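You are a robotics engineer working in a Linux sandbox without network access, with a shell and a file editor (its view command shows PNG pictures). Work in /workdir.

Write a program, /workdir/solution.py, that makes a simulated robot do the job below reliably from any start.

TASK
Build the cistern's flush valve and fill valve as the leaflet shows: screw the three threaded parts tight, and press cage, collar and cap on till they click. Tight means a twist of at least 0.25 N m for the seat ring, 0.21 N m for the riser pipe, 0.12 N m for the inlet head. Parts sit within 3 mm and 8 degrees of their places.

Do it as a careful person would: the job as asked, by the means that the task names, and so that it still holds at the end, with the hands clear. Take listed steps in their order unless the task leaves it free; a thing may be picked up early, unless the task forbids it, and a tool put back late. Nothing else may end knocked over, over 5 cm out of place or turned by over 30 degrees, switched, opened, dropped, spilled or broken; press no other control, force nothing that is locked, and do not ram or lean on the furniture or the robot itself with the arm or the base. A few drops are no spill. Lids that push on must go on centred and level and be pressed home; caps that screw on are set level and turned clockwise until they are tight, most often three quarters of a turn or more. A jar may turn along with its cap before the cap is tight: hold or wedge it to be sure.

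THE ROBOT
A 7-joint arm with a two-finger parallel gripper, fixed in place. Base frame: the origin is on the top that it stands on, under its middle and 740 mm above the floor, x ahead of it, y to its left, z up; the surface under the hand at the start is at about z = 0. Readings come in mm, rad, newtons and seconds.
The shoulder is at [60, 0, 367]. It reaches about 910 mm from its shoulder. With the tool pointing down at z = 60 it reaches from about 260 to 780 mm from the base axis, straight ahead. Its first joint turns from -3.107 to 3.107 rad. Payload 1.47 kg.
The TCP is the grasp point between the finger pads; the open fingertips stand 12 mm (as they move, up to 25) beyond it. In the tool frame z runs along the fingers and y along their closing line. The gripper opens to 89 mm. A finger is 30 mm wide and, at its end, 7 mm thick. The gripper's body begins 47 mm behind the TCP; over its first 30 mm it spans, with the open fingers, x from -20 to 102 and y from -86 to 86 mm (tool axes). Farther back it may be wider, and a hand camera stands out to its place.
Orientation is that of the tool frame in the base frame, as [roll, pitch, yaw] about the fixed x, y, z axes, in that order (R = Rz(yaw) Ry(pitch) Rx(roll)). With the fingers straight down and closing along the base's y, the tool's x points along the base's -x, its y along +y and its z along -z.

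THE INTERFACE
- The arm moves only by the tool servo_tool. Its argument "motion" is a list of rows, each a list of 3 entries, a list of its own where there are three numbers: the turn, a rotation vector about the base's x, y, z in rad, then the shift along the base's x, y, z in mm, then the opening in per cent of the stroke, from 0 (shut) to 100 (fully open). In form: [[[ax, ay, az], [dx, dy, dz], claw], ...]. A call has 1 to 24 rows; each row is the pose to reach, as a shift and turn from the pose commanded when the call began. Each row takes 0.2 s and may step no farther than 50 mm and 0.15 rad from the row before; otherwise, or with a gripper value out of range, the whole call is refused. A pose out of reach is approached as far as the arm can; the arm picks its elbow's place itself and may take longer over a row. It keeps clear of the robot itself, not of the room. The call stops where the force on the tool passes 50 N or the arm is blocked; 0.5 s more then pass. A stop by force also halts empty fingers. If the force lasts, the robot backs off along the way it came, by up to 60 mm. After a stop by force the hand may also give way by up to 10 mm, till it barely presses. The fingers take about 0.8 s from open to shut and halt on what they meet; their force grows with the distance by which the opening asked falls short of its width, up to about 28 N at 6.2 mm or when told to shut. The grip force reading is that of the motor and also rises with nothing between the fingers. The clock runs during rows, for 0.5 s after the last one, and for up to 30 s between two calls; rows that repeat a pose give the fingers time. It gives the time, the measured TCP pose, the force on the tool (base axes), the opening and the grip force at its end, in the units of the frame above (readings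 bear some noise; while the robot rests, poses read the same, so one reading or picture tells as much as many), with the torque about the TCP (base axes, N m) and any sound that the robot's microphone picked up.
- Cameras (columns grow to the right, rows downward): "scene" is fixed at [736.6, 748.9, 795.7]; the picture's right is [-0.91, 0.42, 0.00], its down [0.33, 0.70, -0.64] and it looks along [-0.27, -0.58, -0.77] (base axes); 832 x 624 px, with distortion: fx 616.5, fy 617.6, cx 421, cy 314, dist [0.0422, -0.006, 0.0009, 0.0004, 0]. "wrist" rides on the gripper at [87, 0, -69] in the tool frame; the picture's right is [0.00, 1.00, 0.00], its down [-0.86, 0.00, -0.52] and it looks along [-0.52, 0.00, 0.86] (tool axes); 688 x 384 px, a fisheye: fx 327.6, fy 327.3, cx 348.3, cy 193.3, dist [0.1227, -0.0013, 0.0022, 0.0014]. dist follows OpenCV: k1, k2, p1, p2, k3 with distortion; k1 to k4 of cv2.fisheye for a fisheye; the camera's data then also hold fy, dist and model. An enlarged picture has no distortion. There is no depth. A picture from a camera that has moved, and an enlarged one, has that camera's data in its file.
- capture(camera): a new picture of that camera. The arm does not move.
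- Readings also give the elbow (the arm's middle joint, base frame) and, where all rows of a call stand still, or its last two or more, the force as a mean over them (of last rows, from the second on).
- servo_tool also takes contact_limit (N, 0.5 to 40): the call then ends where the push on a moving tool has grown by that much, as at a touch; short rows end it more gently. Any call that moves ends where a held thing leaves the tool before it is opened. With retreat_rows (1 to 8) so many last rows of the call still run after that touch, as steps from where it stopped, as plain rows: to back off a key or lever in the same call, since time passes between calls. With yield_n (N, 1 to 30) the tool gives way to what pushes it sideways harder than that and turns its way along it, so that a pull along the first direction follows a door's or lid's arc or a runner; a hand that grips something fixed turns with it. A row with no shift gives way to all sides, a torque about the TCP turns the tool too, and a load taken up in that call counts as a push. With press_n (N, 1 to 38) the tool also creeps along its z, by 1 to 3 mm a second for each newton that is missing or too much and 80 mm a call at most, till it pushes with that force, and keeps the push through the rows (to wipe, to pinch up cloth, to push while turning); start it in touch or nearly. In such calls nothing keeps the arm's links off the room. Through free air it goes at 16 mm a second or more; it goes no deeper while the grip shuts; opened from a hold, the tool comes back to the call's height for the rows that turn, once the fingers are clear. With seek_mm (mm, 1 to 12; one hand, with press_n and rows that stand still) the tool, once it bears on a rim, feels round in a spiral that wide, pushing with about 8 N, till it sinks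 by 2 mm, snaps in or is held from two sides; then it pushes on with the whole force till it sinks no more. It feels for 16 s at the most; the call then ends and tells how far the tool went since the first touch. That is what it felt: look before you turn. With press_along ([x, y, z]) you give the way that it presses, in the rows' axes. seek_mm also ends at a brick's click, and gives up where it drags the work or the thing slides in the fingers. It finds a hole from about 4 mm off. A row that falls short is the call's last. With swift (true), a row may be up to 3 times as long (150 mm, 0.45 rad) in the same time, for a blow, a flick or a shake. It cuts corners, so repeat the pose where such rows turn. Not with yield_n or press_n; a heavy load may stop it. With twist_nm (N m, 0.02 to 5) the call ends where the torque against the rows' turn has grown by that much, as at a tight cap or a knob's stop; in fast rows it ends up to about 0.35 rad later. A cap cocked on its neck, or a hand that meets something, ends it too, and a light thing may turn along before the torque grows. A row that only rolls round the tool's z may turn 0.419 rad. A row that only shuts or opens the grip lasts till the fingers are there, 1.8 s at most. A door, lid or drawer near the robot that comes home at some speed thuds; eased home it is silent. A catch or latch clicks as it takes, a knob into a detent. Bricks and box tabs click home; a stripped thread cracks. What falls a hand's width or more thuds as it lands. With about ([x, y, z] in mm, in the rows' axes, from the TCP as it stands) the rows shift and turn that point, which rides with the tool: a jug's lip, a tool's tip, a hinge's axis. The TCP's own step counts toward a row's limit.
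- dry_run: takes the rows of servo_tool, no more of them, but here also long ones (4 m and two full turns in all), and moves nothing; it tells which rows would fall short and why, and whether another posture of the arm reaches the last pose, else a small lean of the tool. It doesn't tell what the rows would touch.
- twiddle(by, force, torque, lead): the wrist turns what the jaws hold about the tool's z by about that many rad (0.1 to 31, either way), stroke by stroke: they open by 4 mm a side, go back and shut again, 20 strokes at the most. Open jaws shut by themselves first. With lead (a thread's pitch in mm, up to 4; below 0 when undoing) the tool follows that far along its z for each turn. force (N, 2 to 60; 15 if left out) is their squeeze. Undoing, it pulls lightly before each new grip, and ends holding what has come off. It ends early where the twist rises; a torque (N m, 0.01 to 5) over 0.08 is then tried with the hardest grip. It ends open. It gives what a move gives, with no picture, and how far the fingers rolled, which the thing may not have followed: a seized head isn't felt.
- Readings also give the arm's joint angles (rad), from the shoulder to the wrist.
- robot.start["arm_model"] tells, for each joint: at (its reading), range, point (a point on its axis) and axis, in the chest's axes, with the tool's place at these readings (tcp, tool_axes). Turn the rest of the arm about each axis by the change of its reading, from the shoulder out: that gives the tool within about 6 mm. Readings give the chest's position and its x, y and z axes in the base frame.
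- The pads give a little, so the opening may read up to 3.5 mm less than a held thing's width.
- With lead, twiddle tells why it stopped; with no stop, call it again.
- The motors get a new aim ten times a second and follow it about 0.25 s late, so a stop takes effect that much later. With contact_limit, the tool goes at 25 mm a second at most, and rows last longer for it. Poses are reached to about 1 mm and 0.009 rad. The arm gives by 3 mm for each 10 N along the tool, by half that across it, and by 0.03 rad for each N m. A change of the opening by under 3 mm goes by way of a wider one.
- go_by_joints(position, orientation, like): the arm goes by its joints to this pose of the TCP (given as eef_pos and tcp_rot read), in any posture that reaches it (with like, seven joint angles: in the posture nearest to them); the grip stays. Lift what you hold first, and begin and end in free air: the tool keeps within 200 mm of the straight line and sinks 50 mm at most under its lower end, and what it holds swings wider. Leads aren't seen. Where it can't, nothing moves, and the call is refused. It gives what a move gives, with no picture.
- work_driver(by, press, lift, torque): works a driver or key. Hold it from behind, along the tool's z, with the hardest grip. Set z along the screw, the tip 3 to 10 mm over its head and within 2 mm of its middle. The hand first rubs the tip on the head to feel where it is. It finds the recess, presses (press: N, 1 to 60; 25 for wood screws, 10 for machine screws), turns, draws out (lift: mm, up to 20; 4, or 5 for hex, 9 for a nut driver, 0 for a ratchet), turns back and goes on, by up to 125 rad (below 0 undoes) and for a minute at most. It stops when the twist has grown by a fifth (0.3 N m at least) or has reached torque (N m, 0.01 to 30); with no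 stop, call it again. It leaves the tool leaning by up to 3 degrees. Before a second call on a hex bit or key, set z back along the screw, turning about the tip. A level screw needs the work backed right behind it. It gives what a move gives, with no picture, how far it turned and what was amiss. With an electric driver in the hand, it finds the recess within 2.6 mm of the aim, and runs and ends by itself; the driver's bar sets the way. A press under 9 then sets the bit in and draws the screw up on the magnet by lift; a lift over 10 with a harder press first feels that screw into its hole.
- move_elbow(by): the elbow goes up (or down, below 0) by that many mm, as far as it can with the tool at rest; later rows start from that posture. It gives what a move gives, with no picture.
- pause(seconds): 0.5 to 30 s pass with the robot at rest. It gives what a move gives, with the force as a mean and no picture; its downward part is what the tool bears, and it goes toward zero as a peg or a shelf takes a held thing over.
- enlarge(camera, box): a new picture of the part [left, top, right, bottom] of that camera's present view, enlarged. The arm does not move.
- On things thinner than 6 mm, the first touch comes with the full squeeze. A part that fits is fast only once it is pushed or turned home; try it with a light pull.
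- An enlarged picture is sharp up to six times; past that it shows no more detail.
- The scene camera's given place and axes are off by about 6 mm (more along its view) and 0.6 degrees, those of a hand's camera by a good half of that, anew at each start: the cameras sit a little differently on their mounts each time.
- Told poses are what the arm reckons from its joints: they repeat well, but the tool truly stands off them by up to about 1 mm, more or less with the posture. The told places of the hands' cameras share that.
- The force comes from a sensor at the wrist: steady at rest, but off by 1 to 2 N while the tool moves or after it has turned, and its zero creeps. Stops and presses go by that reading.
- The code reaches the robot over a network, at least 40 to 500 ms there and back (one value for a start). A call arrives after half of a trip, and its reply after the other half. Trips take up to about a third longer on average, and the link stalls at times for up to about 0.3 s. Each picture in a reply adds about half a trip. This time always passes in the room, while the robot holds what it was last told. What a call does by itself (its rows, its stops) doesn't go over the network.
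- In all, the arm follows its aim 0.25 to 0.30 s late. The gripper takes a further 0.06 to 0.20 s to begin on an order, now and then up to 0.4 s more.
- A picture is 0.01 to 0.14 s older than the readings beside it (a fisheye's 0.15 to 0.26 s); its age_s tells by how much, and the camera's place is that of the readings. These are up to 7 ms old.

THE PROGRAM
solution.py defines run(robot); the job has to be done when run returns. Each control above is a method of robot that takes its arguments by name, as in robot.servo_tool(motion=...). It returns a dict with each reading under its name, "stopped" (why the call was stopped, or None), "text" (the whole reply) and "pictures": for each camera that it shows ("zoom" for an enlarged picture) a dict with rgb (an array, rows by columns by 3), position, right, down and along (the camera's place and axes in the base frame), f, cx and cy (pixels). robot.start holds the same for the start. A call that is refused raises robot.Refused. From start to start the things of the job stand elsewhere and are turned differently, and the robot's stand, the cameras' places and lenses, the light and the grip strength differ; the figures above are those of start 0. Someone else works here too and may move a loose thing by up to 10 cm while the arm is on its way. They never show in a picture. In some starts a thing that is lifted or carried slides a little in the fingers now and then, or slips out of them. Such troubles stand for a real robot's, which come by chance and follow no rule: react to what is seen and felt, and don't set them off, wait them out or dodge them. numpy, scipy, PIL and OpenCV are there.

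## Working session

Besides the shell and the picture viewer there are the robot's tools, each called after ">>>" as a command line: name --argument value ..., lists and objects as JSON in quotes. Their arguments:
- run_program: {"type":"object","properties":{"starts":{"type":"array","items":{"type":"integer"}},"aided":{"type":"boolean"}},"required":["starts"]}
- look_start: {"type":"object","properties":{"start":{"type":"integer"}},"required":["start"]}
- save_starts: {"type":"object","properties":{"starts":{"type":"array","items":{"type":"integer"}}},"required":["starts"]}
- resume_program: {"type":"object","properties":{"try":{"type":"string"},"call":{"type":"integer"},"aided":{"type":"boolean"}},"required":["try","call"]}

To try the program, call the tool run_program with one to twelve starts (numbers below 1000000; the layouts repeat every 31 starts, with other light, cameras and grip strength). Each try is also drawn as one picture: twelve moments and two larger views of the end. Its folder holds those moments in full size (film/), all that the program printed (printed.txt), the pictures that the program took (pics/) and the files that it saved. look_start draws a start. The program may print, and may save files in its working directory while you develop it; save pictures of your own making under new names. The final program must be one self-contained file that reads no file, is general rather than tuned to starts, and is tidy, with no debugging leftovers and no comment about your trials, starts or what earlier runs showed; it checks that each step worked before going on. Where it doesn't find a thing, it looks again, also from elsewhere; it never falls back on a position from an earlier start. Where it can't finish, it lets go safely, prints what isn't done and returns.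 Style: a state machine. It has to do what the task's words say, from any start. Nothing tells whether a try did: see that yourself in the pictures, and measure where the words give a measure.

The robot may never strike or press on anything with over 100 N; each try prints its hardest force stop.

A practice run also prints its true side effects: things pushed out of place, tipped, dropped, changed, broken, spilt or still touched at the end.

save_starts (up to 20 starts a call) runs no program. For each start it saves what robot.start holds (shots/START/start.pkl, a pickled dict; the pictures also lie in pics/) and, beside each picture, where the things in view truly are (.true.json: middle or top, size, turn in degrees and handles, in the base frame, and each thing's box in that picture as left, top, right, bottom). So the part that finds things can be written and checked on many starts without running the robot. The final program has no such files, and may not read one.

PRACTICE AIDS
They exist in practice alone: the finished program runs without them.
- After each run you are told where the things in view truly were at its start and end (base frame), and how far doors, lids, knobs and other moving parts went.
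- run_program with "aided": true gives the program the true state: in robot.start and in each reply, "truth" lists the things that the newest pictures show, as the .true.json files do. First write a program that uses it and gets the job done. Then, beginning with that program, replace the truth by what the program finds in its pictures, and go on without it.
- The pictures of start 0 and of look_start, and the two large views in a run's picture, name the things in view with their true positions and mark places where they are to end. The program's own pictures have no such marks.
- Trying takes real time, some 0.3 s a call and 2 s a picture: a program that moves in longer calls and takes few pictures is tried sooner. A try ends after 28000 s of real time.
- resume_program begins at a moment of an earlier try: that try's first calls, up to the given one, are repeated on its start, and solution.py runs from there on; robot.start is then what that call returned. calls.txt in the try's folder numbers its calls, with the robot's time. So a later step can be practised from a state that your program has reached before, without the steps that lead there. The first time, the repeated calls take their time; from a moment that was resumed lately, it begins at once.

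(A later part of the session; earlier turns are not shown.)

>>> run_program --starts '[193,204,210,192,214,199,188,195,201,208,209,215]'

```text
start 193: the program ran to its end; ended at 614 s after 485 calls; force stops 0; side effects: none; picture: runs/043_start193/film.png
truly, at the start (base frame, mm): outlet gasket middle [567.0, 131.0, 4.0], turned -101.0 degrees; flush seal middle [683.0, 424.0, 4.0], turned 95.0 degrees; overflow tube middle [291.0, 238.0, 75.0], turned 137.0 degrees; flush float middle [542.0, 286.0, 13.0], turned -39.0 degrees; inlet washer middle [413.0, 21.0, 4.0], turned -116.0 degrees; fill float middle [192.0, 167.0, 22.0], turned 35.0 degrees; inlet filter middle [333.0, -20.0, 29.0], turned 167.0 degrees; diaphragm middle [231.0, 91.0, 8.0], turned -146.0 degrees; seat ring middle [546.0, 436.0, 14.0], turned -108.0 degrees; guide cage middle [331.0, 418.0, 47.0], turned 148.0 degrees; overflow collar middle [621.0, 303.0, 14.0], turned -81.0 degrees; riser pipe middle [272.0, -65.0, 81.0], turned -144.0 degrees; inlet head middle [452.0, -22.0, 19.0], turned 39.0 degrees; head cap middle [135.0, -317.0, 11.0], turned -81.0 degrees
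truly, at the end (base frame, mm): outlet gasket middle [450.0, 194.0, 34.0], turned -89.0 degrees; flush seal middle [682.0, 593.0, 4.0], turned 57.0 degrees; overflow tube middle [291.0, 238.0, 75.0], turned 137.0 degrees; flush float middle [542.0, 286.0, 13.0], turned -39.0 degrees; inlet washer middle [368.0, 114.0, 34.0], turned -103.0 degrees; fill float middle [480.0, 360.0, 22.0], turned 70.0 degrees; inlet filter middle [340.0, -180.0, 15.0], turned 102.0 degrees; diaphragm middle [260.0, -200.0, 8.0], turned 140.0 degrees; seat ring middle [449.0, 194.0, 52.0], turned -63.0 degrees; guide cage middle [331.0, 418.0, 47.0], turned 148.0 degrees; overflow collar middle [621.0, 303.0, 14.0], turned -81.0 degrees; riser pipe middle [368.0, 113.0, 105.0], turned -46.0 degrees; inlet head middle [452.0, -22.0, 19.0], turned 39.0 degrees; head cap middle [135.0, -317.0, 11.0], turned -81.0 degrees
180 Setback: the flush seal slipped out of the fingers.
200 Setback: the hand cannot get at the flush seal.
210 Setback: the hand cannot get at the flush seal.
494 Setback: the hand cannot get at the flush seal.
504 Setback: the hand cannot get at the flush seal.
514 Setback: the hand cannot get at the flush seal.
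523 Setback: the hand cannot get at the flush seal.
533 Setback: the hand cannot get at the flush seal.
542 Setback: the hand cannot get at the flush seal.
552 Setback: the hand cannot get at the flush seal.
562 Setback: the hand cannot get at the flush seal.
571 Setback: the hand cannot get at the flush seal.
580 Setback: the hand cannot get at the flush seal.
590 Setback: the hand cannot get at the flush seal.
599 Setback: the hand cannot get at the flush seal.
609 Setback: the hand cannot get at the flush seal.
614 Not done: the flush seal.
614 Not done: the fill float.
614 Not done: the overflow tube.
614 Not done: the inlet filter.
614 Not done: the flush float.
614 Not done: the inlet head.
614 Not done: the guide cage.
614 Not done: the diaphragm.
614 Not done: the overflow collar.
614 Not done: the head cap.

start 204: the program ran to its end; ended at 2181 s after 843 calls; force stops 0; side effects: none; picture: runs/043_start204/film.png
truly, at the start (base frame, mm): outlet gasket middle [338.0, 448.0, 4.0], turned 154.0 degrees; flush seal middle [170.0, 137.0, 4.0], turned -93.0 degrees; overflow tube middle [406.0, 182.0, 75.0], turned 62.0 degrees; flush float middle [291.0, 121.0, 13.0], turned 105.0 degrees; inlet washer middle [337.0, 192.0, 4.0], turned -30.0 degrees; fill float middle [580.0, 167.0, 22.0], turned -149.0 degrees; inlet filter middle [462.0, 364.0, 15.0], turned -134.0 degrees; diaphragm middle [467.0, 230.0, 8.0], turned -64.0 degrees; seat ring middle [20.0, 430.0, 14.0], turned 144.0 degrees; guide cage middle [17.0, 296.0, 47.0], turned 91.0 degrees; overflow collar middle [-61.0, 239.0, 14.0], turned -160.0 degrees; riser pipe middle [584.0, 376.0, 81.0], turned -9.0 degrees; inlet head middle [669.0, 263.0, 19.0],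 turned -95.0 degrees; head cap middle [376.0, 88.0, 11.0], turned 24.0 degrees; peg block middle [584.0, 376.0, 20.0], turned -9.0 degrees
truly, at the end (base frame, mm): outlet gasket middle [245.0, 280.0, 34.0], turned 153.0 degrees; flush seal middle [245.0, 281.0, 59.0], turned -42.0 degrees; overflow tube middle [245.0, 281.0, 128.0], turned 27.0 degrees; inlet washer middle [360.0, 280.0, 34.0], turned -25.0 degrees; fill float middle [360.0, 279.0, 116.0], turned -124.0 degrees; seat ring middle [245.0, 280.0, 52.0], turned 167.0 degrees; guide cage middle [245.0, 280.0, 103.0], turned 54.0 degrees; overflow collar middle [245.0, 281.0, 207.0], turned 176.0 degrees; riser pipe middle [360.0, 280.0, 105.0], turned 57.0 degrees; inlet head middle [360.0, 280.0, 176.0], turned -2.0 degrees; head cap middle [360.0, 280.0, 197.0], turned 52.0 degrees
622 Setback: the overflow tube slipped out of the fingers.
1030 Setback: a free move ended early (the arm fell short).
1176 Setback: a free move ended early (the arm fell short).
1424 Setback: a free move ended early (the arm fell short).
1797 Setback: a free move ended early (the arm fell short).
1972 Setback: a free move ended early (the arm fell short).
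2005 Setback: a free move ended early (the arm fell short).
2181 Both valves are built.

start 210: the program ran to its end; ended at 852 s after 607 calls; force stops 0; side effects: none; picture: runs/043_start210/film.png
truly, at the start (base frame, mm): outlet gasket middle [475.0, 343.0, 4.0], turned -48.0 degrees; flush seal middle [591.0, 160.0, 4.0], turned -162.0 degrees; overflow tube middle [297.0, -110.0, 23.0], turned 6.0 degrees; flush float middle [538.0, 48.0, 13.0], turned 46.0 degrees; inlet washer middle [286.0, 229.0, 4.0], turned -18.0 degrees; fill float middle [435.0, -44.0, 22.0], turned -128.0 degrees; inlet filter middle [78.0, -296.0, 15.0], turned 132.0 degrees; diaphragm middle [257.0, -255.0, 8.0], turned -10.0 degrees; seat ring middle [330.0, 286.0, 14.0], turned 43.0 degrees; guide cage middle [598.0, 322.0, 47.0], turned -140.0 degrees; overflow collar middle [617.0, 483.0, 14.0], turned 24.0 degrees; riser pipe middle [350.0, -163.0, 81.0], turned -145.0 degrees; inlet head middle [322.0, 178.0, 19.0], turned 122.0 degrees; head cap middle [221.0, 24.0, 11.0], turned 139.0 degrees; leaflet middle [705.0, -76.0, 133.0], turned -130.0 degrees; peg block middle [350.0, -163.0, 20.0], turned -145.0 degrees
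truly, at the end (base frame, mm): outlet gasket middle [450.0, 124.0, 34.0], turned -70.0 degrees; overflow tube middle [449.0, 124.0, 128.0], turned 169.0 degrees; inlet washer middle [368.0, 43.0, 34.0], turned -60.0 degrees; fill float middle [368.0, 42.0, 116.0], turned -114.0 degrees; seat ring middle [449.0, 124.0, 52.0], turned 76.0 degrees; guide cage middle [449.0, 124.0, 103.0], turned -153.0 degrees; overflow collar middle [449.0, 124.0, 207.0], turned 1.0 degrees; riser pipe middle [368.0, 42.0, 105.0], turned -48.0 degrees; inlet head middle [368.0, 42.0, 176.0], turned 172.0 degrees; head cap middle [368.0, 42.0, 197.0], turned 124.0 degrees
852 Both valves are built.

start 192: the program ran to its end; ended at 968 s after 661 calls; force stops 0; side effects: none; picture: runs/043_start192/film.png
truly, at the start (base frame, mm): outlet gasket middle [457.0, 214.0, 4.0], turned -33.0 degrees; flush seal middle [238.0, 319.0, 4.0], turned 141.0 degrees; overflow tube middle [182.0, -201.0, 75.0], turned -171.0 degrees; flush float middle [349.0, 319.0, 13.0], turned -49.0 degrees; inlet washer middle [106.0, -234.0, 4.0], turned 61.0 degrees; fill float middle [253.0, -325.0, 22.0], turned 86.0 degrees; inlet filter middle [227.0, -261.0, 15.0], turned -68.0 degrees; diaphragm middle [420.0, -528.0, 8.0], turned -1.0 degrees; seat ring middle [504.0, 321.0, 14.0], turned 157.0 degrees; guide cage middle [268.0, 118.0, 47.0], turned -94.0 degrees; overflow collar middle [180.0, 77.0, 14.0], turned 180.0 degrees; riser pipe middle [328.0, -343.0, 81.0], turned -95.0 degrees; inlet head middle [498.0, -457.0, 19.0], turned 106.0 degrees; head cap middle [416.0, -177.0, 11.0], turned 6.0 degrees; leaflet middle [581.0, -88.0, 133.0], turned -98.0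 degrees; peg block middle [328.0, -343.0, 20.0], turned -95.0 degrees
truly, at the end (base frame, mm): outlet gasket middle [281.0, -45.0, 34.0], turned -73.0 degrees; flush seal middle [279.0, -45.0, 59.0], turned 69.0 degrees; overflow tube middle [280.0, -45.0, 128.0], turned -124.0 degrees; inlet washer middle [280.0, -160.0, 34.0], turned 102.0 degrees; fill float middle [280.0, -160.0, 116.0], turned 109.0 degrees; seat ring middle [280.0, -45.0, 52.0], turned 172.0 degrees; guide cage middle [280.0, -45.0, 103.0], turned -135.0 degrees; overflow collar middle [280.0, -45.0, 207.0], turned -179.0 degrees; riser pipe middle [280.0, -160.0, 105.0], turned -16.0 degrees; inlet head middle [280.0, -160.0, 176.0], turned -170.0 degrees; head cap middle [280.0, -160.0, 197.0], turned -4.0 degrees; leaflet middle [581.0, -88.0, 133.0], turned -98.0 degrees
16 Setback: the base was not seen.
29 Setback: the base was not seen.
42 Setback: the base was not seen.
146 Setback: the fingers met something on their way to the overflow collar.
174 Setback: the fingers met something on their way to the overflow collar.
968 Both valves are built.

start 214: the program ran to its end; ended at 1015 s after 692 calls; force stops 0; side effects: none; picture: runs/043_start214/film.png
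truly, at the start (base frame, mm): outlet gasket middle [222.0, -421.0, 4.0], turned -74.0 degrees; flush seal middle [306.0, -165.0, 4.0], turned 173.0 degrees; overflow tube middle [352.0, -171.0, 75.0], turned -150.0 degrees; flush float middle [796.0, -294.0, 13.0], turned 108.0 degrees; inlet washer middle [155.0, -338.0, 4.0], turned -140.0 degrees; fill float middle [78.0, -476.0, 22.0], turned 23.0 degrees; inlet filter middle [196.0, -213.0, 7.0], turned 19.0 degrees; diaphragm middle [101.0, -257.0, 8.0], turned 130.0 degrees; seat ring middle [592.0, -208.0, 14.0], turned -121.0 degrees; guide cage middle [631.0, -378.0, 47.0], turned 28.0 degrees; overflow collar middle [492.0, -248.0, 14.0], turned -111.0 degrees; riser pipe middle [-30.0, -264.0, 81.0], turned 165.0 degrees; inlet head middle [103.0, -193.0, 19.0], turned 4.0 degrees; head cap middle [-15.0, -365.0, 11.0], turned -18.0 degrees; peg block middle [-30.0, -264.0, 20.0], turned 165.0 degrees; leaflet middle [400.0, -595.0, 133.0], turned -177.0 degrees
truly, at the end (base frame, mm): outlet gasket middle [355.0, -280.0, 34.0], turned -49.0 degrees; overflow tube middle [356.0, -280.0, 128.0], turned -163.0 degrees; inlet washer middle [240.0, -281.0, 34.0], turned -127.0 degrees; fill float middle [240.0, -280.0, 116.0], turned 54.0 degrees; seat ring middle [355.0, -280.0, 52.0], turned -82.0 degrees; guide cage middle [355.0, -280.0, 103.0], turned 18.0 degrees; overflow collar middle [356.0, -280.0, 207.0], turned -124.0 degrees; riser pipe middle [240.0, -280.0, 105.0], turned -83.0 degrees; inlet head middle [240.0, -280.0, 176.0], turned 130.0 degrees; head cap middle [240.0, -280.0, 197.0], turned 26.0 degrees; peg block middle [-30.0, -264.0, 20.0], turned 165.0 degrees
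243 Setback: the inlet filter does not keep its place.
1015 Both valves are built.

start 199: the program ran to its end; ended at 1056 s after 613 calls; force stops 0; side effects: none; picture: runs/043_start199/film.png
truly, at the start (base frame, mm): outlet gasket middle [541.0, 18.0, 4.0], turned 140.0 degrees; flush seal middle [605.0, 215.0, 4.0], turned -149.0 degrees; overflow tube middle [148.0, -344.0, 16.0], turned -39.0 degrees; flush float middle [465.0, 365.0, 13.0], turned -130.0 degrees; inlet washer middle [192.0, 75.0, 4.0], turned -15.0 degrees; fill float middle [466.0, -25.0, 22.0], turned -123.0 degrees; inlet filter middle [253.0, -82.0, 15.0], turned 2.0 degrees; diaphragm middle [214.0, -353.0, 8.0], turned 2.0 degrees; seat ring middle [347.0, 212.0, 14.0], turned 26.0 degrees; guide cage middle [595.0, 422.0, 47.0], turned -6.0 degrees; overflow collar middle [629.0, 330.0, 14.0], turned 102.0 degrees; riser pipe middle [256.0, -183.0, 81.0], turned -125.0 degrees; inlet head middle [374.0, -197.0, 19.0], turned 73.0 degrees; head cap middle [372.0, -81.0, 11.0], turned 170.0 degrees; leaflet middle [602.0, -183.0, 133.0], turned -131.0 degrees
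truly, at the end (base frame, mm): outlet gasket middle [449.0, 124.0, 34.0], turned 155.0 degrees; flush seal middle [449.0, 123.0, 59.0], turned -153.0 degrees; overflow tube middle [450.0, 124.0, 128.0], turned 135.0 degrees; inlet washer middle [368.0, 42.0, 34.0], turned -41.0 degrees; fill float middle [367.0, 42.0, 116.0], turned -96.0 degrees; seat ring middle [449.0, 124.0, 52.0], turned 64.0 degrees; guide cage middle [449.0, 124.0, 103.0], turned -27.0 degrees; overflow collar middle [450.0, 124.0, 207.0], turned 82.0 degrees; riser pipe middle [368.0, 42.0, 105.0], turned -16.0 degrees; inlet head middle [368.0, 42.0, 176.0], turned 142.0 degrees; head cap middle [368.0, 42.0, 197.0], turned -168.0 degrees
1056 Both valves are built.

start 188: the program ran to its end; ended at 1098 s after 689 calls; force stops 0; side effects: none; picture: runs/043_start188/film.png
truly, at the start (base frame, mm): outlet gasket middle [539.0, -1.0, 4.0], turned 144.0 degrees; flush seal middle [403.0, 134.0, 4.0], turned 54.0 degrees; overflow tube middle [353.0, 51.0, 16.0], turned 169.0 degrees; flush float middle [392.0, 222.0, 13.0], turned 121.0 degrees; inlet washer middle [317.0, 178.0, 4.0], turned -77.0 degrees; fill float middle [183.0, 151.0, 22.0], turned -148.0 degrees; inlet filter middle [237.0, -228.0, 15.0], turned 50.0 degrees; diaphragm middle [302.0, 82.0, 8.0], turned 24.0 degrees; seat ring middle [638.0, 412.0, 14.0], turned -49.0 degrees; guide cage middle [670.0, 267.0, 47.0], turned 102.0 degrees; overflow collar middle [736.0, 203.0, 14.0], turned 175.0 degrees; riser pipe middle [252.0, -108.0, 81.0], turned -124.0 degrees; inlet head middle [160.0, -299.0, 19.0], turned 22.0 degrees; head cap middle [401.0, -143.0, 11.0], turned -80.0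 degrees; leaflet middle [676.0, -138.0, 133.0], turned -123.0 degrees; peg block middle [252.0, -108.0, 20.0], turned -124.0 degrees
truly, at the end (base frame, mm): outlet gasket middle [520.0, 123.0, 34.0], turned 160.0 degrees; flush seal middle [520.0, 124.0, 59.0], turned -15.0 degrees; overflow tube middle [520.0, 123.0, 128.0], turned 45.0 degrees; inlet washer middle [439.0, 42.0, 34.0], turned -109.0 degrees; fill float middle [438.0, 42.0, 116.0], turned -145.0 degrees; seat ring middle [520.0, 124.0, 52.0], turned -9.0 degrees; guide cage middle [520.0, 124.0, 103.0], turned 93.0 degrees; overflow collar middle [520.0, 123.0, 207.0], turned 172.0 degrees; riser pipe middle [438.0, 42.0, 105.0], turned -28.0 degrees; inlet head middle [438.0, 42.0, 176.0], turned 175.0 degrees; head cap middle [438.0, 42.0, 197.0], turned -50.0 degrees; peg block middle [252.0, -108.0, 20.0], turned -124.0 degrees
1098 Both valves are built.

start 195: the program ran to its end; ended at 1186 s after 678 calls; force stops 0; side effects: none; picture: runs/043_start195/film.png
truly, at the start (base frame, mm): outlet gasket middle [648.0, 107.0, 4.0], turned -136.0 degrees; flush seal middle [566.0, 237.0, 4.0], turned -98.0 degrees; overflow tube middle [386.0, -199.0, 75.0], turned 25.0 degrees; flush float middle [679.0, 237.0, 13.0], turned -55.0 degrees; inlet washer middle [377.0, 244.0, 4.0], turned 51.0 degrees; fill float middle [263.0, 67.0, 22.0], turned 115.0 degrees; inlet filter middle [302.0, -360.0, 8.0], turned 54.0 degrees; diaphragm middle [299.0, -281.0, 8.0], turned 4.0 degrees; seat ring middle [607.0, 330.0, 14.0], turned 45.0 degrees; guide cage middle [544.0, -9.0, 47.0], turned -99.0 degrees; overflow collar middle [752.0, 307.0, 14.0], turned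 -45.0 degrees; riser pipe middle [308.0, -152.0, 81.0], turned -121.0 degrees; inlet head middle [332.0, 136.0, 19.0], turned 154.0 degrees; head cap middle [81.0, -206.0, 11.0], turned 133.0 degrees; leaflet middle [718.0, -108.0, 133.0], turned -135.0 degrees; peg block middle [308.0, -152.0, 20.0], turned -121.0 degrees
truly, at the end (base frame, mm): outlet gasket middle [520.0, 123.0, 34.0], turned -131.0 degrees; flush seal middle [520.0, 124.0, 59.0], turned -107.0 degrees; overflow tube middle [521.0, 124.0, 128.0], turned 72.0 degrees; inlet washer middle [439.0, 42.0, 34.0], turned 16.0 degrees; fill float middle [438.0, 42.0, 116.0], turned 100.0 degrees; seat ring middle [520.0, 124.0, 52.0], turned 88.0 degrees; guide cage middle [520.0, 124.0, 103.0], turned -82.0 degrees; overflow collar middle [521.0, 124.0, 207.0], turned -53.0 degrees; riser pipe middle [438.0, 42.0, 105.0], turned -23.0 degrees; inlet head middle [438.0, 42.0, 176.0], turned -152.0 degrees; head cap middle [438.0, 42.0, 197.0], turned -136.0 degrees; peg block middle [308.0, -152.0, 20.0], turned -121.0 degrees
1186 Both valves are built.

start 201: the program ran to its end; ended at 1324 s after 829 calls; force stops 0; side effects: none; picture: runs/043_start201/film.png
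truly, at the start (base frame, mm): outlet gasket middle [497.0, -76.0, 4.0], turned -147.0 degrees; flush seal middle [626.0, 284.0, 4.0], turned 27.0 degrees; overflow tube middle [289.0, 93.0, 75.0], turned -65.0 degrees; flush float middle [681.0, 94.0, 13.0], turned 69.0 degrees; inlet washer middle [174.0, -47.0, 4.0], turned -170.0 degrees; fill float middle [307.0, -73.0, 22.0], turned 40.0 degrees; inlet filter middle [311.0, -3.0, 15.0], turned 53.0 degrees; diaphragm middle [418.0, -201.0, 8.0], turned -107.0 degrees; seat ring middle [514.0, 265.0, 14.0], turned -40.0 degrees; guide cage middle [593.0, 170.0, 47.0], turned 144.0 degrees; overflow collar middle [797.0, 252.0, 14.0], turned -72.0 degrees; riser pipe middle [304.0, -205.0, 81.0], turned -135.0 degrees; inlet head middle [182.0, -216.0, 19.0], turned -128.0 degrees; head cap middle [120.0, -386.0, 11.0], turned -115.0 degrees; leaflet middle [729.0, -164.0, 133.0], turned -134.0 degrees; peg block middle [304.0, -205.0, 20.0], turned -135.0 degrees
truly, at the end (base frame, mm): outlet gasket middle [485.0, 88.0, 34.0], turned -125.0 degrees; flush seal middle [485.0, 89.0, 59.0], turned 12.0 degrees; overflow tube middle [485.0, 89.0, 128.0], turned -75.0 degrees; inlet washer middle [404.0, 7.0, 34.0], turned -134.0 degrees; fill float middle [403.0, 7.0, 116.0], turned 58.0 degrees; seat ring middle [484.0, 88.0, 52.0], turned 13.0 degrees; guide cage middle [484.0, 88.0, 103.0], turned 139.0 degrees; overflow collar middle [485.0, 89.0, 207.0], turned -78.0 degrees; riser pipe middle [403.0, 7.0, 105.0], turned -33.0 degrees; inlet head middle [403.0, 7.0, 176.0], turned 9.0 degrees; head cap middle [403.0, 7.0, 197.0], turned 3.0 degrees
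325 Setback: the outlet gasket is not where it was.
394 Setback: the inlet washer is not where it was.
512 Setback: the outlet gasket is not where it was.
1197 Setback: the head cap slipped out of the fingers.
1324 Both valves are built.

start 208: the program ran to its end; ended at 858 s after 650 calls; force stops 0; side effects: none; picture: runs/043_start208/film.png
truly, at the start (base frame, mm): outlet gasket middle [667.0, 435.0, 4.0], turned 128.0 degrees; flush seal middle [295.0, 288.0, 4.0], turned 95.0 degrees; overflow tube middle [155.0, -291.0, 75.0], turned 64.0 degrees; flush float middle [509.0, 157.0, 13.0], turned -145.0 degrees; inlet washer middle [442.0, -96.0, 4.0], turned 149.0 degrees; fill float middle [176.0, -15.0, 22.0], turned 151.0 degrees; inlet filter middle [297.0, -98.0, 15.0], turned -24.0 degrees; diaphragm middle [368.0, -102.0, 8.0], turned 115.0 degrees; seat ring middle [725.0, 357.0, 14.0], turned 28.0 degrees; guide cage middle [743.0, 241.0, 47.0], turned -175.0 degrees; overflow collar middle [648.0, 89.0, 14.0], turned -172.0 degrees; riser pipe middle [205.0, -167.0, 81.0], turned -126.0 degrees; inlet head middle [256.0, 118.0, 19.0], turned 74.0 degrees
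truly, at the end (base frame, mm): outlet gasket middle [414.0, 88.0, 34.0], turned 105.0 degrees; overflow tube middle [415.0, 89.0, 128.0], turned 156.0 degrees; inlet washer middle [333.0, 7.0, 34.0], turned 162.0 degrees; fill float middle [332.0, 7.0, 116.0], turned 156.0 degrees; seat ring middle [414.0, 88.0, 52.0], turned 76.0 degrees; guide cage middle [414.0, 88.0, 103.0], turned -180.0 degrees; overflow collar middle [415.0, 89.0, 207.0], turned -166.0 degrees; riser pipe middle [332.0, 7.0, 105.0], turned -16.0 degrees; inlet head middle [332.0, 7.0, 176.0], turned 119.0 degrees; head cap middle [332.0, 7.0, 197.0], turned -107.0 degrees; peg block middle [205.0, -167.0, 20.0], turned -126.0 degrees
858 Both valves are built.

start 209: the program ran to its end; ended at 883 s after 565 calls; force stops 0; side effects: none; picture: runs/043_start209/film.png
truly, at the start (base frame, mm): outlet gasket middle [704.0, 302.0, 4.0], turned -1.0 degrees; flush seal middle [539.0, 445.0, 4.0], turned 58.0 degrees; overflow tube middle [421.0, -215.0, 75.0], turned -159.0 degrees; flush float middle [582.0, 19.0, 13.0], turned -46.0 degrees; inlet washer middle [478.0, -94.0, 4.0], turned -87.0 degrees; fill float middle [353.0, 177.0, 22.0], turned 165.0 degrees; inlet filter middle [255.0, -146.0, 15.0], turned 139.0 degrees; diaphragm middle [230.0, -408.0, 8.0], turned 22.0 degrees; seat ring middle [617.0, 118.0, 14.0], turned -82.0 degrees; guide cage middle [523.0, 223.0, 47.0], turned 172.0 degrees; overflow collar middle [762.0, 387.0, 14.0], turned 163.0 degrees; riser pipe middle [287.0, -211.0, 81.0], turned -123.0 degrees; inlet head middle [441.0, -311.0, 19.0], turned -31.0 degrees; head cap middle [408.0, -122.0, 11.0], turned 69.0 degrees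; peg block middle [287.0, -211.0, 20.0], turned -123.0 degrees; leaflet middle [711.0, -182.0, 133.0], turned -135.0 degrees
truly, at the end (base frame, mm): outlet gasket middle [484.0, 88.0, 34.0], turned -14.0 degrees; overflow tube middle [484.0, 89.0, 128.0], turned -116.0 degrees; inlet washer middle [404.0, 7.0, 34.0], turned -77.0 degrees; fill float middle [404.0, 7.0, 116.0], turned 134.0 degrees; seat ring middle [484.0, 88.0, 52.0], turned -21.0 degrees; guide cage middle [484.0, 88.0, 103.0], turned 158.0 degrees; overflow collar middle [484.0, 89.0, 207.0], turned 146.0 degrees; riser pipe middle [403.0, 7.0, 105.0], turned -20.0 degrees; inlet head middle [403.0, 7.0, 176.0], turned 84.0 degrees; head cap middle [403.0, 7.0, 197.0], turned 90.0 degrees; peg block middle [287.0, -210.0, 20.0], turned -123.0 degrees
883 Both valves are built.

start 215: the program ran to its end; ended at 1089 s after 627 calls; force stops 0; side effects: none; picture: runs/043_start215/film.png
truly, at the start (base frame, mm): outlet gasket middle [691.0, 268.0, 4.0], turned 26.0 degrees; flush seal middle [600.0, 195.0, 4.0], turned -15.0 degrees; overflow tube middle [447.0, -285.0, 16.0], turned -149.0 degrees; flush float middle [790.0, 218.0, 13.0], turned 60.0 degrees; inlet washer middle [555.0, 1.0, 4.0], turned -3.0 degrees; fill float middle [265.0, 75.0, 22.0], turned 44.0 degrees; inlet filter middle [477.0, -18.0, 15.0], turned 41.0 degrees; diaphragm middle [177.0, -263.0, 8.0], turned -126.0 degrees; seat ring middle [490.0, 357.0, 14.0], turned 140.0 degrees; guide cage middle [412.0, 239.0, 47.0], turned 49.0 degrees; overflow collar middle [754.0, 152.0, 14.0], turned -137.0 degrees; riser pipe middle [317.0, -212.0, 81.0], turned -144.0 degrees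; inlet head middle [465.0, -127.0, 19.0], turned 43.0 degrees; head cap middle [203.0, -128.0, 11.0], turned -66.0 degrees; leaflet middle [724.0, -123.0, 133.0], turned -130.0 degrees; peg block middle [317.0, -212.0, 20.0], turned -144.0 degrees
truly, at the end (base frame, mm): outlet gasket middle [485.0, 89.0, 34.0], turned 14.0 degrees; flush seal middle [485.0, 88.0, 59.0], turned -22.0 degrees; overflow tube middle [485.0, 88.0, 128.0], turned -48.0 degrees; inlet washer middle [404.0, 7.0, 34.0], turned -4.0 degrees; fill float middle [403.0, 7.0, 116.0], turned 25.0 degrees; seat ring middle [484.0, 88.0, 52.0], turned 174.0 degrees; guide cage middle [484.0, 88.0, 103.0], turned 27.0 degrees; overflow collar middle [485.0, 88.0, 207.0], turned -138.0 degrees; riser pipe middle [403.0, 7.0, 105.0], turned -44.0 degrees; inlet head middle [403.0, 7.0, 176.0], turned 136.0 degrees; head cap middle [403.0, 7.0, 197.0], turned -8.0 degrees; peg block middle [317.0, -212.0, 20.0], turned -144.0 degrees
1089 Both valves are built.
```

```bash
cd /workdir; grep -n "flush seal" -A12 runs/043_start193/trace.txt | grep -v refresh | awk '/PICK outlet gasket flush seal/{f=1} f' | cut -c1-230 | head -40; grep -n "left the tool" runs/043_start193/log.txt | cut -c1-60
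```

```text
104: 156.6 ===== PICK outlet gasket flush seal call 125 real 370 cpu 37
105- 156.6 grip ([755.21 0.6 28.74 0 -0 -0.35], 0.35, -10.49, False, 60.00, 56, 39.30) 
111: 167.3 identify wrist flush seal 0.83 ((flush seal, 0.99)) [683.77 424.16 3.5] [0.000 0.000 1.000]  <n037>
112- 167.3 grip ([756.27 0.6 28.74 0 -0 -0.35], 0.35, -10.49, False, 60.00, 56, 31.30) 
113- 172.4 gripped 40.00 40 28.30 (-0.10, -0.20, -0.20) [0.115 0.042 -0.144] 
114: 174.0 ===== DECIDE outlet gasket flush seal call 137 real 393 cpu 38
115: 174.0 ===== SET_DOWN outlet gasket flush seal call 137 real 393 cpu 38
116- 175.1 in hand [-10.07 -0.41 21.96] [0.353 0.000 -0.936] moved [0.510 -0.412 -0.902] 0.85  <n038>
117:Setback: the flush seal slipped out of the fingers.
118: 180.3 ===== RECOVER outlet gasket flush seal call 142 real 403 cpu 38
119: 189.8 ===== DECIDE outlet gasket flush seal call 145 real 410 cpu 38
120: 189.8 ===== SEARCH outlet gasket flush seal call 145 real 410 cpu 38
121: 195.9 identify wrist flush seal 0.78 ((flush seal, 0.83)) [682.06 593.22 3.5] [0.000 0.000 1.000]  <n039>
122: 195.9 ===== DECIDE outlet gasket flush seal call 150 real 419 cpu 39
123: 195.9 ===== PICK outlet gasket flush seal call 150 real 420 cpu 39
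124- 195.9 grip None 
125: 195.9 ===== MAKE_ROOM outlet gasket flush seal call 150 real 420 cpu 39
128: 200.0 identify wrist flush seal 0.83 ((flush seal, 0.73)) [682.24 593.43 3.5] [0.000 0.000 1.000]  <n040>
129- 200.0 grip None 
130:Setback: the hand cannot get at the flush seal.
131: 200.0 ===== RECOVER outlet gasket flush seal call 155 real 429 cpu 39
132: 204.4 ===== DECIDE outlet gasket flush seal call 157 real 433 cpu 39
133: 204.4 ===== SEARCH outlet gasket flush seal call 157 real 433 cpu 39
134: 206.8 identify wrist flush seal 0.87 ((flush seal, 0.79)) [682.17 593.41 3.5] [0.000 0.000 1.000]  <n041>
135: 206.8 ===== DECIDE outlet gasket flush seal call 161 real 438 cpu 40
136: 206.8 ===== PICK outlet gasket flush seal call 161 real 439 cpu 40
137- 206.8 grip None 
138: 206.8 ===== MAKE_ROOM outlet gasket flush seal call 161 real 439 cpu 40
141: 210.2 identify wrist flush seal 0.79 ((flush seal, 0.74)) [682.23 593.53 3.5] [0.000 0.000 1.000]  <n042>
142- 210.2 grip None 
143:Setback: the hand cannot get at the flush seal.
144: 210.2 ===== RECOVER outlet gasket flush seal call 165 real 446 cpu 40
145: 214.5 ===== DECIDE outlet gasket flush seal call 167 real 449 cpu 40
146- 214.5 ===== PICK outlet gasket outlet gasket call 167 real 449 cpu 41
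147- 214.5 grip ([523.54 0.25 22.73 0 0 0], 0.00, 0.00, False, 25.20, 73, -11.20) 
150- 220.9 identify wrist inlet washer 0.22 ((inlet washer, 0.00)) [462.29 -53.23 4] [0.000 0.000 1.000]  <n043>
154- 220.9 identify wrist outlet gasket 0.78 ((outlet gasket, 0.86)) [566.89 131.55 4] [0.000 0.000 1.000]  <n044>
155- 220.9 grip ([523.69 0.25 22.73 0 0 0], 0.00, 0.00, False, 24.77, 73, -19.20) 
156- 226.6 gripped 56.40 57 27.50 (0.10, 0.10, 0.00) [0.106 -0.053 -0.027] 
157- 228.1 ===== DECIDE outlet gasket outlet gasket call 179 real 471 cpu 42
141:141 servo_tool {'rows': 24, 'last': '([0.001 -0.008 -0.8
```

```bash
cd /workdir; grep -v "refresh\|stroke\|snug\|sector" runs/043_start204/trace.txt | awk '$1+0>590 || f{f=1; print}' | cut -c1-200 | head -90
```

```text
 600.2 lowered [0.39 -0.51 1.09] -0.50 True (0.00, 0.20, 0.30) {'snap': 0, 'pop': 0} 
 603.5 ===== CHECK fill float fill float call 403 real 1173 cpu 142
 604.7 mounted [0.183 -0.857 0.629] [0.005 0.001 1.000] 0.93 0.70  <n086>
The fill float is in place.
 604.7 ===== DECIDE overflow tube fill float call 405 real 1175 cpu 143
 604.7 ===== PICK overflow tube overflow tube call 405 real 1175 cpu 143
 604.7 grip ([600.62 0.06 138.89 0 0 0], 0.00, 0.00, False, 60.00, 41, -11.20) 
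 609.9 identify wrist overflow tube 0.00 ((overflow tube, 0.71)) [659.17 38.68 75] [0.000 0.000 1.000]  <n087>
 609.9 grip ([600.42 0.06 138.89 0 0 0], 0.00, 0.00, False, 60.00, 41, -19.20) 
 616.1 gripped 24.40 25 27.70 (-0.10, 0.00, 0.10) [0.129 -0.182 -0.089] 
 617.5 ===== DECIDE overflow tube overflow tube call 416 real 1187 cpu 144
 617.5 ===== MOUNT overflow tube overflow tube call 416 real 1187 cpu 144
Setback: the overflow tube slipped out of the fingers.
 621.7 ===== RECOVER overflow tube overflow tube call 419 real 1192 cpu 144
 631.1 ===== DECIDE overflow tube overflow tube call 422 real 1197 cpu 144
 631.1 ===== SEARCH overflow tube overflow tube call 422 real 1197 cpu 144
 636.1 identify wrist overflow tube 0.64 ((overflow tube, 0.72)) [763.07 56.27 16.67] [0.985 0.167 -0.048]  <n088>
 636.1 ===== DECIDE overflow tube overflow tube call 428 real 1221 cpu 154
 636.1 ===== PICK overflow tube overflow tube call 428 real 1221 cpu 155
 636.1 grip ([642 0.07 30.82 0.1 0 0], 0.00, 63.59, False, 60.00, 54.00, 171.18) 
 653.7 identify wrist overflow tube 0.72 ((overflow tube, 0.68)) [764.13 55.97 16.97] [0.985 0.166 -0.049]  <n089>
 653.7 grip ([643.03 0.07 31.16 0.1 0 0], 0.00, 63.59, False, 60.00, 54.00, 163.19) 
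 662.0 gripped 37.70 38.00 27.30 (-0.10, -0.30, 0.00) [0.278 0.613 0.036] 
 663.6 ===== DECIDE overflow tube overflow tube call 439 real 1237 cpu 157
 663.6 ===== SET_DOWN overflow tube overflow tube call 439 real 1237 cpu 157
 664.7 in hand [63.84 0.2 14.94] [0.999 0.012 0.053] moved [0.658 0.195 0.581] 0.70  <n090>
 670.9 in hand [64.01 0.13 15.07] [0.998 0.011 0.059] moved [0.165 -0.070 0.137] 0.72  <n091>
 676.8 set down [660.26 39.86 17.19] [0.997 0.053 -0.047] 1.11 (-0.30, 0.20, 0.00) 
 679.9 ===== DECIDE overflow tube overflow tube call 448 real 1261 cpu 162
 679.9 ===== PICK overflow tube overflow tube call 448 real 1261 cpu 162
 679.9 grip ([557.28 0.07 31.46 -0.01 0.01 0.5], -0.50, 46.28, True, 60.00, 54.00, 59.01) 
 684.2 identify wrist overflow tube 0.00 ((overflow tube, 0.76)) [661.11 38.88 16.94] [0.996 0.060 -0.060]  <n092>
 684.2 grip ([556.18 0.06 29.61 -0.01 0 0.5], -0.50, 46.61, True, 60.00, 54.00, 47.23) 
 691.6 gripped 36.80 38.00 27.40 (-0.10, -0.30, 0.60) [0.593 0.279 -0.611] 
 693.1 ===== DECIDE overflow tube overflow tube call 459 real 1275 cpu 163
 693.1 ===== SET_DOWN overflow tube overflow tube call 459 real 1275 cpu 163
 694.2 in hand [45.74 0.18 -9.14] [0.898 0.015 -0.439] moved [-0.03 0.18 2.17] 0.70  <n093>
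 701.6 in hand [46.37 0.47 -8.09] [0.903 0.017 -0.430] moved [0.63 0.29 1.04] 0.77  <n094>
 707.6 set down [581.13 39.83 77.12] [0.004 -0.016 1.000] 1.95 (-0.50, 0.00, 0.60) 
 712.9 ===== DECIDE overflow tube overflow tube call 469 real 1303 cpu 168
 712.9 ===== PICK overflow tube overflow tube call 469 real 1303 cpu 168
 712.9 grip ([522.47 0.08 138.89 0 0 0], 0.00, 0.00, False, 60.00, 41, -11.20) 
 717.4 identify wrist overflow tube 0.32 ((overflow tube, 0.70)) [580.5 42.92 75] [0.000 0.000 1.000]  <n095>
 717.4 identify wrist overflow tube 0.70 ((overflow tube, 0.68)) [580.49 42.91 75] [0.000 0.000 1.000]  <n096>
 717.4 grip ([522.25 0.08 138.89 0 0 0], 0.00, 0.00, False, 60.00, 41, -19.20) 
 724.5 gripped 24.10 25 28.50 (0.30, 0.20, -0.30) [-0.186 -0.313 0.011] 
 726.0 ===== DECIDE overflow tube overflow tube call 481 real 1318 cpu 169
 726.0 ===== MOUNT overflow tube overflow tube call 481 real 1318 cpu 169
 732.6 in hand [0.7 -0.56 63.11] [0.006 -0.008 -1.000] moved [0.492 -0.562 -0.790] 0.64  <n097>
 732.6 guide [0.495 -0.142 0.712] [0.006 0.000 1.000] 0.84  <n098>
 742.0 lowered [-0.337 0.461 0.804] -0.50 True (0.00, 0.00, 0.00) {'snap': 0, 'pop': 0} 
 745.1 ===== CHECK overflow tube overflow tube call 491 real 1345 cpu 172
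 746.2 mounted [-0.84 0.68 1.21] [0.009 -0.002 1.000] 0.75 0.64  <n099>
The overflow tube is in place.
 746.2 ===== DECIDE inlet filter overflow tube call 493 real 1349 cpu 174
 746.2 ===== PICK inlet filter inlet filter call 493 real 1349 cpu 174
 746.2 grip ([543.59 0.74 44.5 -0.79 0 0], 0.00, 0.00, False, 20.60, 33, -9.63) 
 752.7 identify wrist inlet filter 0.60 ((inlet filter, 0.89)) [462.46 364.92 14.5] [0.000 0.000 1.000]  <n100>
 752.7 grip ([543.27 0.74 44.5 -0.79 0 0], 0.00, 0.00, False, 19.07, 33, -17.63) 
 757.6 gripped 16.80 17 27.30 (0.20, -0.30, 0.10) [-0.258 0.780 0.202] 
 759.0 ===== DECIDE inlet filter inlet filter call 504 real 1360 cpu 174
 759.0 ===== MOUNT inlet filter inlet filter call 504 real 1360 cpu 174
 762.9 in hand [1.68 -0.25 29.02] [-0.003 -0.005 -1.000] moved [1.44 -0.25 -1.18] 0.68  <n101>
 762.9 guide [0.239 -0.422 -0.307] [-0.000 -0.001 1.000] 0.82  <n102>
 771.8 lowered [0.77 0 5.28] 1.50 True (1.40, 0.00, -0.10) {'snap': 0, 'pop': 0} 
 774.3 ===== CHECK inlet filter inlet filter call 514 real 1381 cpu 176
 775.4 mounted [0.825 -0.347 0.700] [0.020 -0.001 1.000] 0.89 0.89  <n103>
The inlet filter is in place.
 775.4 ===== DECIDE flush float inlet filter call 516 real 1383 cpu 176
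 775.4 ===== PICK flush float flush float call 516 real 1383 cpu 176
 775.4 grip ([261.11 0.5 36.89 0 0 0], 0.00, 0.00, False, 36.41, 56, -11.20) 
 780.0 identify wrist flush float 0.57 ((flush float, 0.89), (head cap, 0.47)) [225.47 131.69 13] [0.000 0.000 1.000]  <n104>
 780.0 identify wrist flush float 0.89 ((head cap, 0.48), (flush float, 0.88)) [225.55 131.67 13] [0.000 0.000 1.000]  <n105>
 780.0 grip ([222.99 0.67 36.89 -0.08 0 0], 0.00, -11.50, False, 45.85, 56, 9.84) 
 785.0 identify wrist flush float 0.88 ((head cap, 0.44), (flush float, 0.90)) [225.14 131.52 13] [0.000 0.000 1.000]  <n106>
 785.0 grip ([222.61 0.67 36.89 0 0 0], 0.00, -11.50, False, 42.89, 56, 11.54) 
 792.0 gripped 39.70 40 27.20 (0.00, 0.00, -0.40) [0.164 -0.281 0.311] 
 793.5 ===== DECIDE flush float flush float call 533 real 1402 cpu 180
 793.5 ===== MOUNT flush float flush float call 533 real 1402 cpu 180
 798.1 in hand [-11.02 -0.54 23.47] [0.007 -0.004 -1.000] moved [0.437 -0.537 -0.731] 0.84  <n107>
 798.1 guide [0.03 1.24 0.75] [0.005 0.002 1.000] 0.76  <n108>
 809.6 lowered [0.53 -1.65 19.05] 18.50 False (0.10, 0.20, -0.10) {'snap': 0, 'pop': 0} 
 813.1 ===== CHECK flush float flush float call 544 real 1425 cpu 180
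 814.2 mounted [-1.31 -0.19 0.6] [0.004 0.003 1.000] 0.89 0.64  <n109>
The flush float is in place.
 814.2 ===== DECIDE inlet head flush float call 546 real 1427 cpu 180
 814.2 ===== PICK inlet head inlet head call 546 real 1427 cpu 180
 814.2 grip ([666.35 0.41 30.08 0 0 0], 0.00, 0.00, False, 34.72, 54, -11.20) 
 820.4 identify wrist inlet head 0.36 ((inlet head, 0.82)) [669.93 264.74 18.5] [0.000 0.000 1.000]  <n110>
 820.4 identify wrist diaphragm 0.31 ((diaphragm, 0.75)) [465.79 231.58 8] [0.000 0.000 1.000]  <n111>
```

```bash
cd /workdir; grep -v "refresh\|stroke\|snug\|sector\|DECIDE" runs/043_start204/trace.txt | awk '$1+0>950 || f{f=1; print}' | cut -c1-190 | head -75; grep -n "out of reach" runs/043_start204/log.txt | cut -c1-700 | head -3
```

```text
 953.3 identify wrist diaphragm 0.75 ((diaphragm, 0.93)) [467.82 231.03 8] [0.000 0.000 1.000]  <n120>
 953.3 grip ([468.71 0.52 31.42 0 0 0], 0.00, 0.00, False, 28.04, 28, -19.20) 
 958.3 gripped 11.90 12 27.70 (0.40, 0.00, 0.50) [-0.016 0.269 0.282] 
 959.7 ===== MOUNT diaphragm diaphragm call 638 real 1617 cpu 187
 964.0 in hand [0.38 -0.13 22.59] [0.001 0.003 -1.000] moved [0.43 -0.13 -1.12] 0.72  <n121>
 964.0 guide [0.86 0.26 1.11] [0.006 0.002 1.000] 0.78  <n122>
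 970.5 lowered [0.35 -0.02 3.92] 3.50 False (-0.20, -0.20, 0.80) {'snap': 1, 'pop': 0} 
 972.7 ===== CHECK diaphragm diaphragm call 648 real 1635 cpu 189
 973.8 mounted [0.967 0.337 0.784] [0.007 0.000 1.000] 0.84 0.64  <n123>
The diaphragm is in place.
 973.8 ===== PICK overflow collar overflow collar call 650 real 1637 cpu 189
 973.8 grip ([379.39 2.13 36.89 0 0 0], 0.00, 0.00, False, 53.82, 56, -11.20) 
 973.8 grip ([379.39 2.13 36.89 -0.26 0 0], 0.00, 0.00, False, 49.44, 56, -10.68) 
 973.8 grip ([379.39 2.13 36.89 0.26 0 0], 0.00, 0.00, False, 60.00, 56, -10.68) 
 973.8 grip ([379.39 2.13 36.89 -0.52 0 0], 0.00, 0.00, False, 47.76, 56, -10.15) 
 973.8 grip ([379.39 2.13 36.89 0.52 0 0], 0.00, 0.00, False, 47.44, 56, -10.15) 
 973.8 grip ([379.39 2.13 36.89 -0.79 0 0], 0.00, 0.00, False, 50.14, 56, -9.63) 
 973.8 grip ([379.39 2.13 36.89 0.79 0 0], 0.00, 0.00, False, 35.16, 56, -9.63) 
 973.8 grip ([379.39 2.13 36.89 -1.05 0 0], 0.00, 0.00, False, 56.73, 56, -9.11) 
 973.8 grip ([379.39 2.13 36.89 1.05 0 0], 0.00, 0.00, False, 30.21, 56, -9.11) 
 973.8 grip ([379.39 2.13 36.89 -1.31 0 0], 0.00, 0.00, False, 50.09, 56, -8.58) 
 973.8 grip ([379.39 2.13 36.89 1.31 0 0], 0.00, 0.00, False, 32.87, 56, -8.58) 
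 973.8 grip ([379.39 2.13 36.89 -1.57 0 0], 0.00, 0.00, False, 39.66, 56, -8.06) 
 973.8 grip ([379.39 2.13 36.89 1.57 0 0], 0.00, 0.00, False, 39.66, 56, -8.06) 
 973.8 grip ([379.39 2.13 36.89 -1.83 0 0], 0.00, 0.00, False, 32.87, 56, -2.88) 
 973.8 grip ([379.39 2.13 36.89 1.83 0 0], 0.00, 0.00, False, 50.09, 56, -2.88) 
 973.8 grip ([379.39 2.13 36.89 -2.09 0 0], 0.00, 0.00, False, 30.21, 56, 2.88) 
 973.8 grip ([379.39 2.13 36.89 2.09 0 0], 0.00, 0.00, False, 30.81, 56, 2.88) 
 973.8 grip ([379.39 2.13 36.89 -2.36 0 0], 0.00, 0.00, False, 35.16, 56, 8.64) 
 973.8 grip ([379.39 2.13 36.89 2.36 0 0], 0.00, 0.00, False, 8.18, 56, 18.46) 
 973.8 grip ([384.05 2.13 38.32 0 -0 -0.2], 0.20, -9.40, False, 29.19, 56, 34.80) 
 973.8 ===== MAKE_ROOM overflow collar overflow collar call 670 real 1718 cpu 233
 973.8 straighten (0.15, -0.12, 0.60, 2.37, 0.09, 0.86, -0.07) [411.92 0.75 255.03 0 -0 -0] [429.39 2.13 200 0 0 0] 
Setback: a free move ended early (the arm fell short).
1030.0 ===== RECOVER overflow collar overflow collar call 674 real 1725 cpu 233
1033.7 ===== PICK overflow collar overflow collar call 676 real 1727 cpu 233
1033.7 grip ([374.73 2.13 38.32 0 0 0.2], -0.20, 9.40, True, 60.00, 56, 34.80) 
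1033.7 grip ([383.89 2.12 38.32 -0.26 -0.05 -0.19], 0.20, -9.40, False, 23.48, 56, 37.42) 
1033.7 grip ([383.89 2.13 38.32 0.26 0.05 -0.19], 0.20, -9.40, False, 37.96, 56, 37.42) 
1033.7 grip ([374.89 2.13 38.32 -0.27 0.05 0.19], -0.20, 9.40, True, 60.00, 56, 37.42) 
1033.7 grip ([374.89 2.12 38.32 0.27 -0.05 0.19], -0.20, 9.40, True, 60.00, 56, 37.42) 
1033.7 grip ([377.43 2.13 39.14 -0 0 0.35], -0.35, 10.46, True, 60.00, 56, 39.30) 
1033.7 grip ([383.43 2.12 38.32 -0.52 -0.1 -0.17], 0.20, -9.40, False, 21.45, 56, 40.04) 
1033.7 grip ([383.43 2.13 38.32 0.52 0.1 -0.17], 0.20, -9.40, False, 42.13, 56, 40.04) 
1033.7 grip ([375.36 2.13 38.32 -0.53 0.1 0.17], -0.20, 9.40, True, 60.00, 56, 40.04) 
1033.7 grip ([375.36 2.12 38.32 0.53 -0.1 0.17], -0.20, 9.40, True, 52.89, 56, 40.04) 
1033.7 grip ([377.5 2.13 39.14 -0.26 0.09 0.34], -0.35, 10.46, True, 60.00, 56, 41.92) 
1033.7 grip ([377.5 2.13 39.14 0.26 -0.09 0.34], -0.35, 10.46, True, 60.00, 56, 41.92) 
1033.7 grip ([382.7 2.12 38.32 -0.78 -0.14 -0.14], 0.20, -9.40, False, 25.13, 56, 42.65) 
1033.7 grip ([382.7 2.14 38.32 0.78 0.14 -0.14], 0.20, -9.40, False, 31.95, 56, 42.65) 
1033.7 grip ([376.11 2.14 38.32 -0.79 0.14 0.14], -0.20, 9.40, True, 60.00, 56, 42.65) 
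1033.7 grip ([376.11 2.12 38.32 0.79 -0.14 0.14], -0.20, 9.40, True, 38.90, 56, 42.65) 
1033.7 grip ([380.31 2.13 39.72 0 0 0.5], -0.50, 11.52, True, 60.00, 56, 43.80) 
1033.7 grip ([381.08 2.13 39.14 0.52 0.17 -0.3], 0.35, -10.46, False, 30.39, 56, 44.54) 
1033.7 grip ([377.7 2.13 39.14 -0.53 0.18 0.3], -0.35, 10.46, True, 60.00, 56, 44.54) 
1033.7 grip ([377.7 2.12 39.14 0.53 -0.18 0.3], -0.35, 10.46, True, 60.00, 56, 44.54) 
1033.7 ===== MAKE_ROOM overflow collar overflow collar call 696 real 1945 cpu 372
Setback: a free move ended early (the arm fell short).
1176.3 ===== RECOVER overflow collar overflow collar call 697 real 1946 cpu 372
1180.1 ===== PICK overflow collar overflow collar call 699 real 1949 cpu 372
1180.1 grip ([381.74 2.12 38.32 -1.04 -0.17 -0.1], 0.20, -9.40, False, 33.93, 56, 45.27) 
1180.1 grip ([381.74 2.14 38.32 1.04 0.17 -0.1], 0.20, -9.40, False, 30.39, 56, 45.27) 
1180.1 grip ([377.08 2.14 38.32 -1.06 0.17 0.1], -0.20, 9.40, True, 60.00, 56, 45.27) 
1180.1 grip ([377.08 2.12 38.32 1.06 -0.17 0.1], -0.20, 9.40, True, 30.63, 56, 45.27) 
1180.1 grip ([380.28 2.13 39.72 -0.26 0.13 0.48], -0.50, 11.52, True, 60.00, 56, 46.42) 
1180.1 grip ([380.28 2.13 39.72 0.26 -0.13 0.48], -0.50, 11.52, True, 60.00, 56, 46.42) 
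1180.1 grip ([380.77 2.13 39.14 0.78 0.25 -0.25], 0.35, -10.46, False, 28.03, 56, 47.15) 
1180.1 grip ([378.01 2.13 39.14 -0.79 0.25 0.25], -0.35, 10.46, True, 60.00, 56, 47.15) 
1180.1 grip ([378.01 2.12 39.14 0.79 -0.25 0.25], -0.35, 10.46, True, 46.27, 56, 47.15) 
1180.1 grip ([380.62 2.12 38.32 -1.3 -0.19 -0.05], 0.20, -9.40, False, 45.61, 56, 47.89) 
1180.1 grip ([380.62 2.14 38.32 1.3 0.19 -0.05], 0.20, -9.40, False, 34.65, 56, 47.89) 
1180.1 grip ([378.21 2.14 38.32 -1.32 0.19 0.05], -0.20, 9.40, True, 54.58, 56, 47.89) 
1180.1 grip ([378.21 2.12 38.32 1.32 -0.19 0.05], -0.20, 9.40, True, 30.51, 56, 47.89) 
1180.1 grip ([384.29 2.13 39.28 0 -0 0.65], -0.65, 11.39, True, 60.00, 56, 48.30) 
1180.1 grip ([378.59 2.13 39.72 0.52 0.25 -0.43], 0.50, -11.52, False, 25.98, 56, 49.04) 
20:20 move_elbow {'by': 200} -> clock: 23.6 | eef_pos: [298.7, 282.1, 205.4] | tcp_rot: [3.138, -0.001, -0.607] | ft_force: [-0.4, -0.7, -0.1] | wrist_torque: [-0.11, -0.04, -0.06] | opening: 88.7 | grasp_force: 0.0 | joint angles: [-0.237, -0.283, 1.121, 2.557, 0.374, 0.749, 1.194] | elbow: [13.0, 59.9, 655.1] | out of reach, approached as far as the arm can: row 1
124:124 move_elbow {'by': 200} -> clock: 211.9 | eef_pos: [181.5, 140.2, 63.4] | tcp_rot: [3.14, 0.349, 0.112] | ft_force: [-0.2, -0.1, 0.1] | wrist_torque: [0.02, -0.04, -0.01] | opening: 40.9 | grasp_force: 28.0 | joint angles: [1.309, 0.106, -0.506, 2.943, 0.637, 0.463, 0.065] | elbow: [105.0, 68.1, 653.1] | out of reach, approached as far as the arm can: row 1
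674:674 servo_tool {'rows': 21, 'last': '([-0 -0 1.37], [-526.99 83.31 -190], 100.00)'} -> clock: 1030.0 | eef_pos: [-166.8, 364.7, 302.5] | tcp_rot: [3.141, 0.005, 2.127] | ft_force: [0.2, -0.2, 0.0] | wrist_torque: [0.12, 0.03, 0.02] | opening: 88.7 | grasp_force: 0.0 | joint angles: [3.033, -0.159, -0.873, 2.222, -0.141, 1.031, 0.113] | elbow: [76.9, 39.0, 662.1] | out of reach, approached as far as the arm can: row 18 (row 18: the arm would meet the robot's body; short by 8.0 mm and 0.0 rad) | joints allow a turn about the tool's z of: [0.0, -3.142]
```

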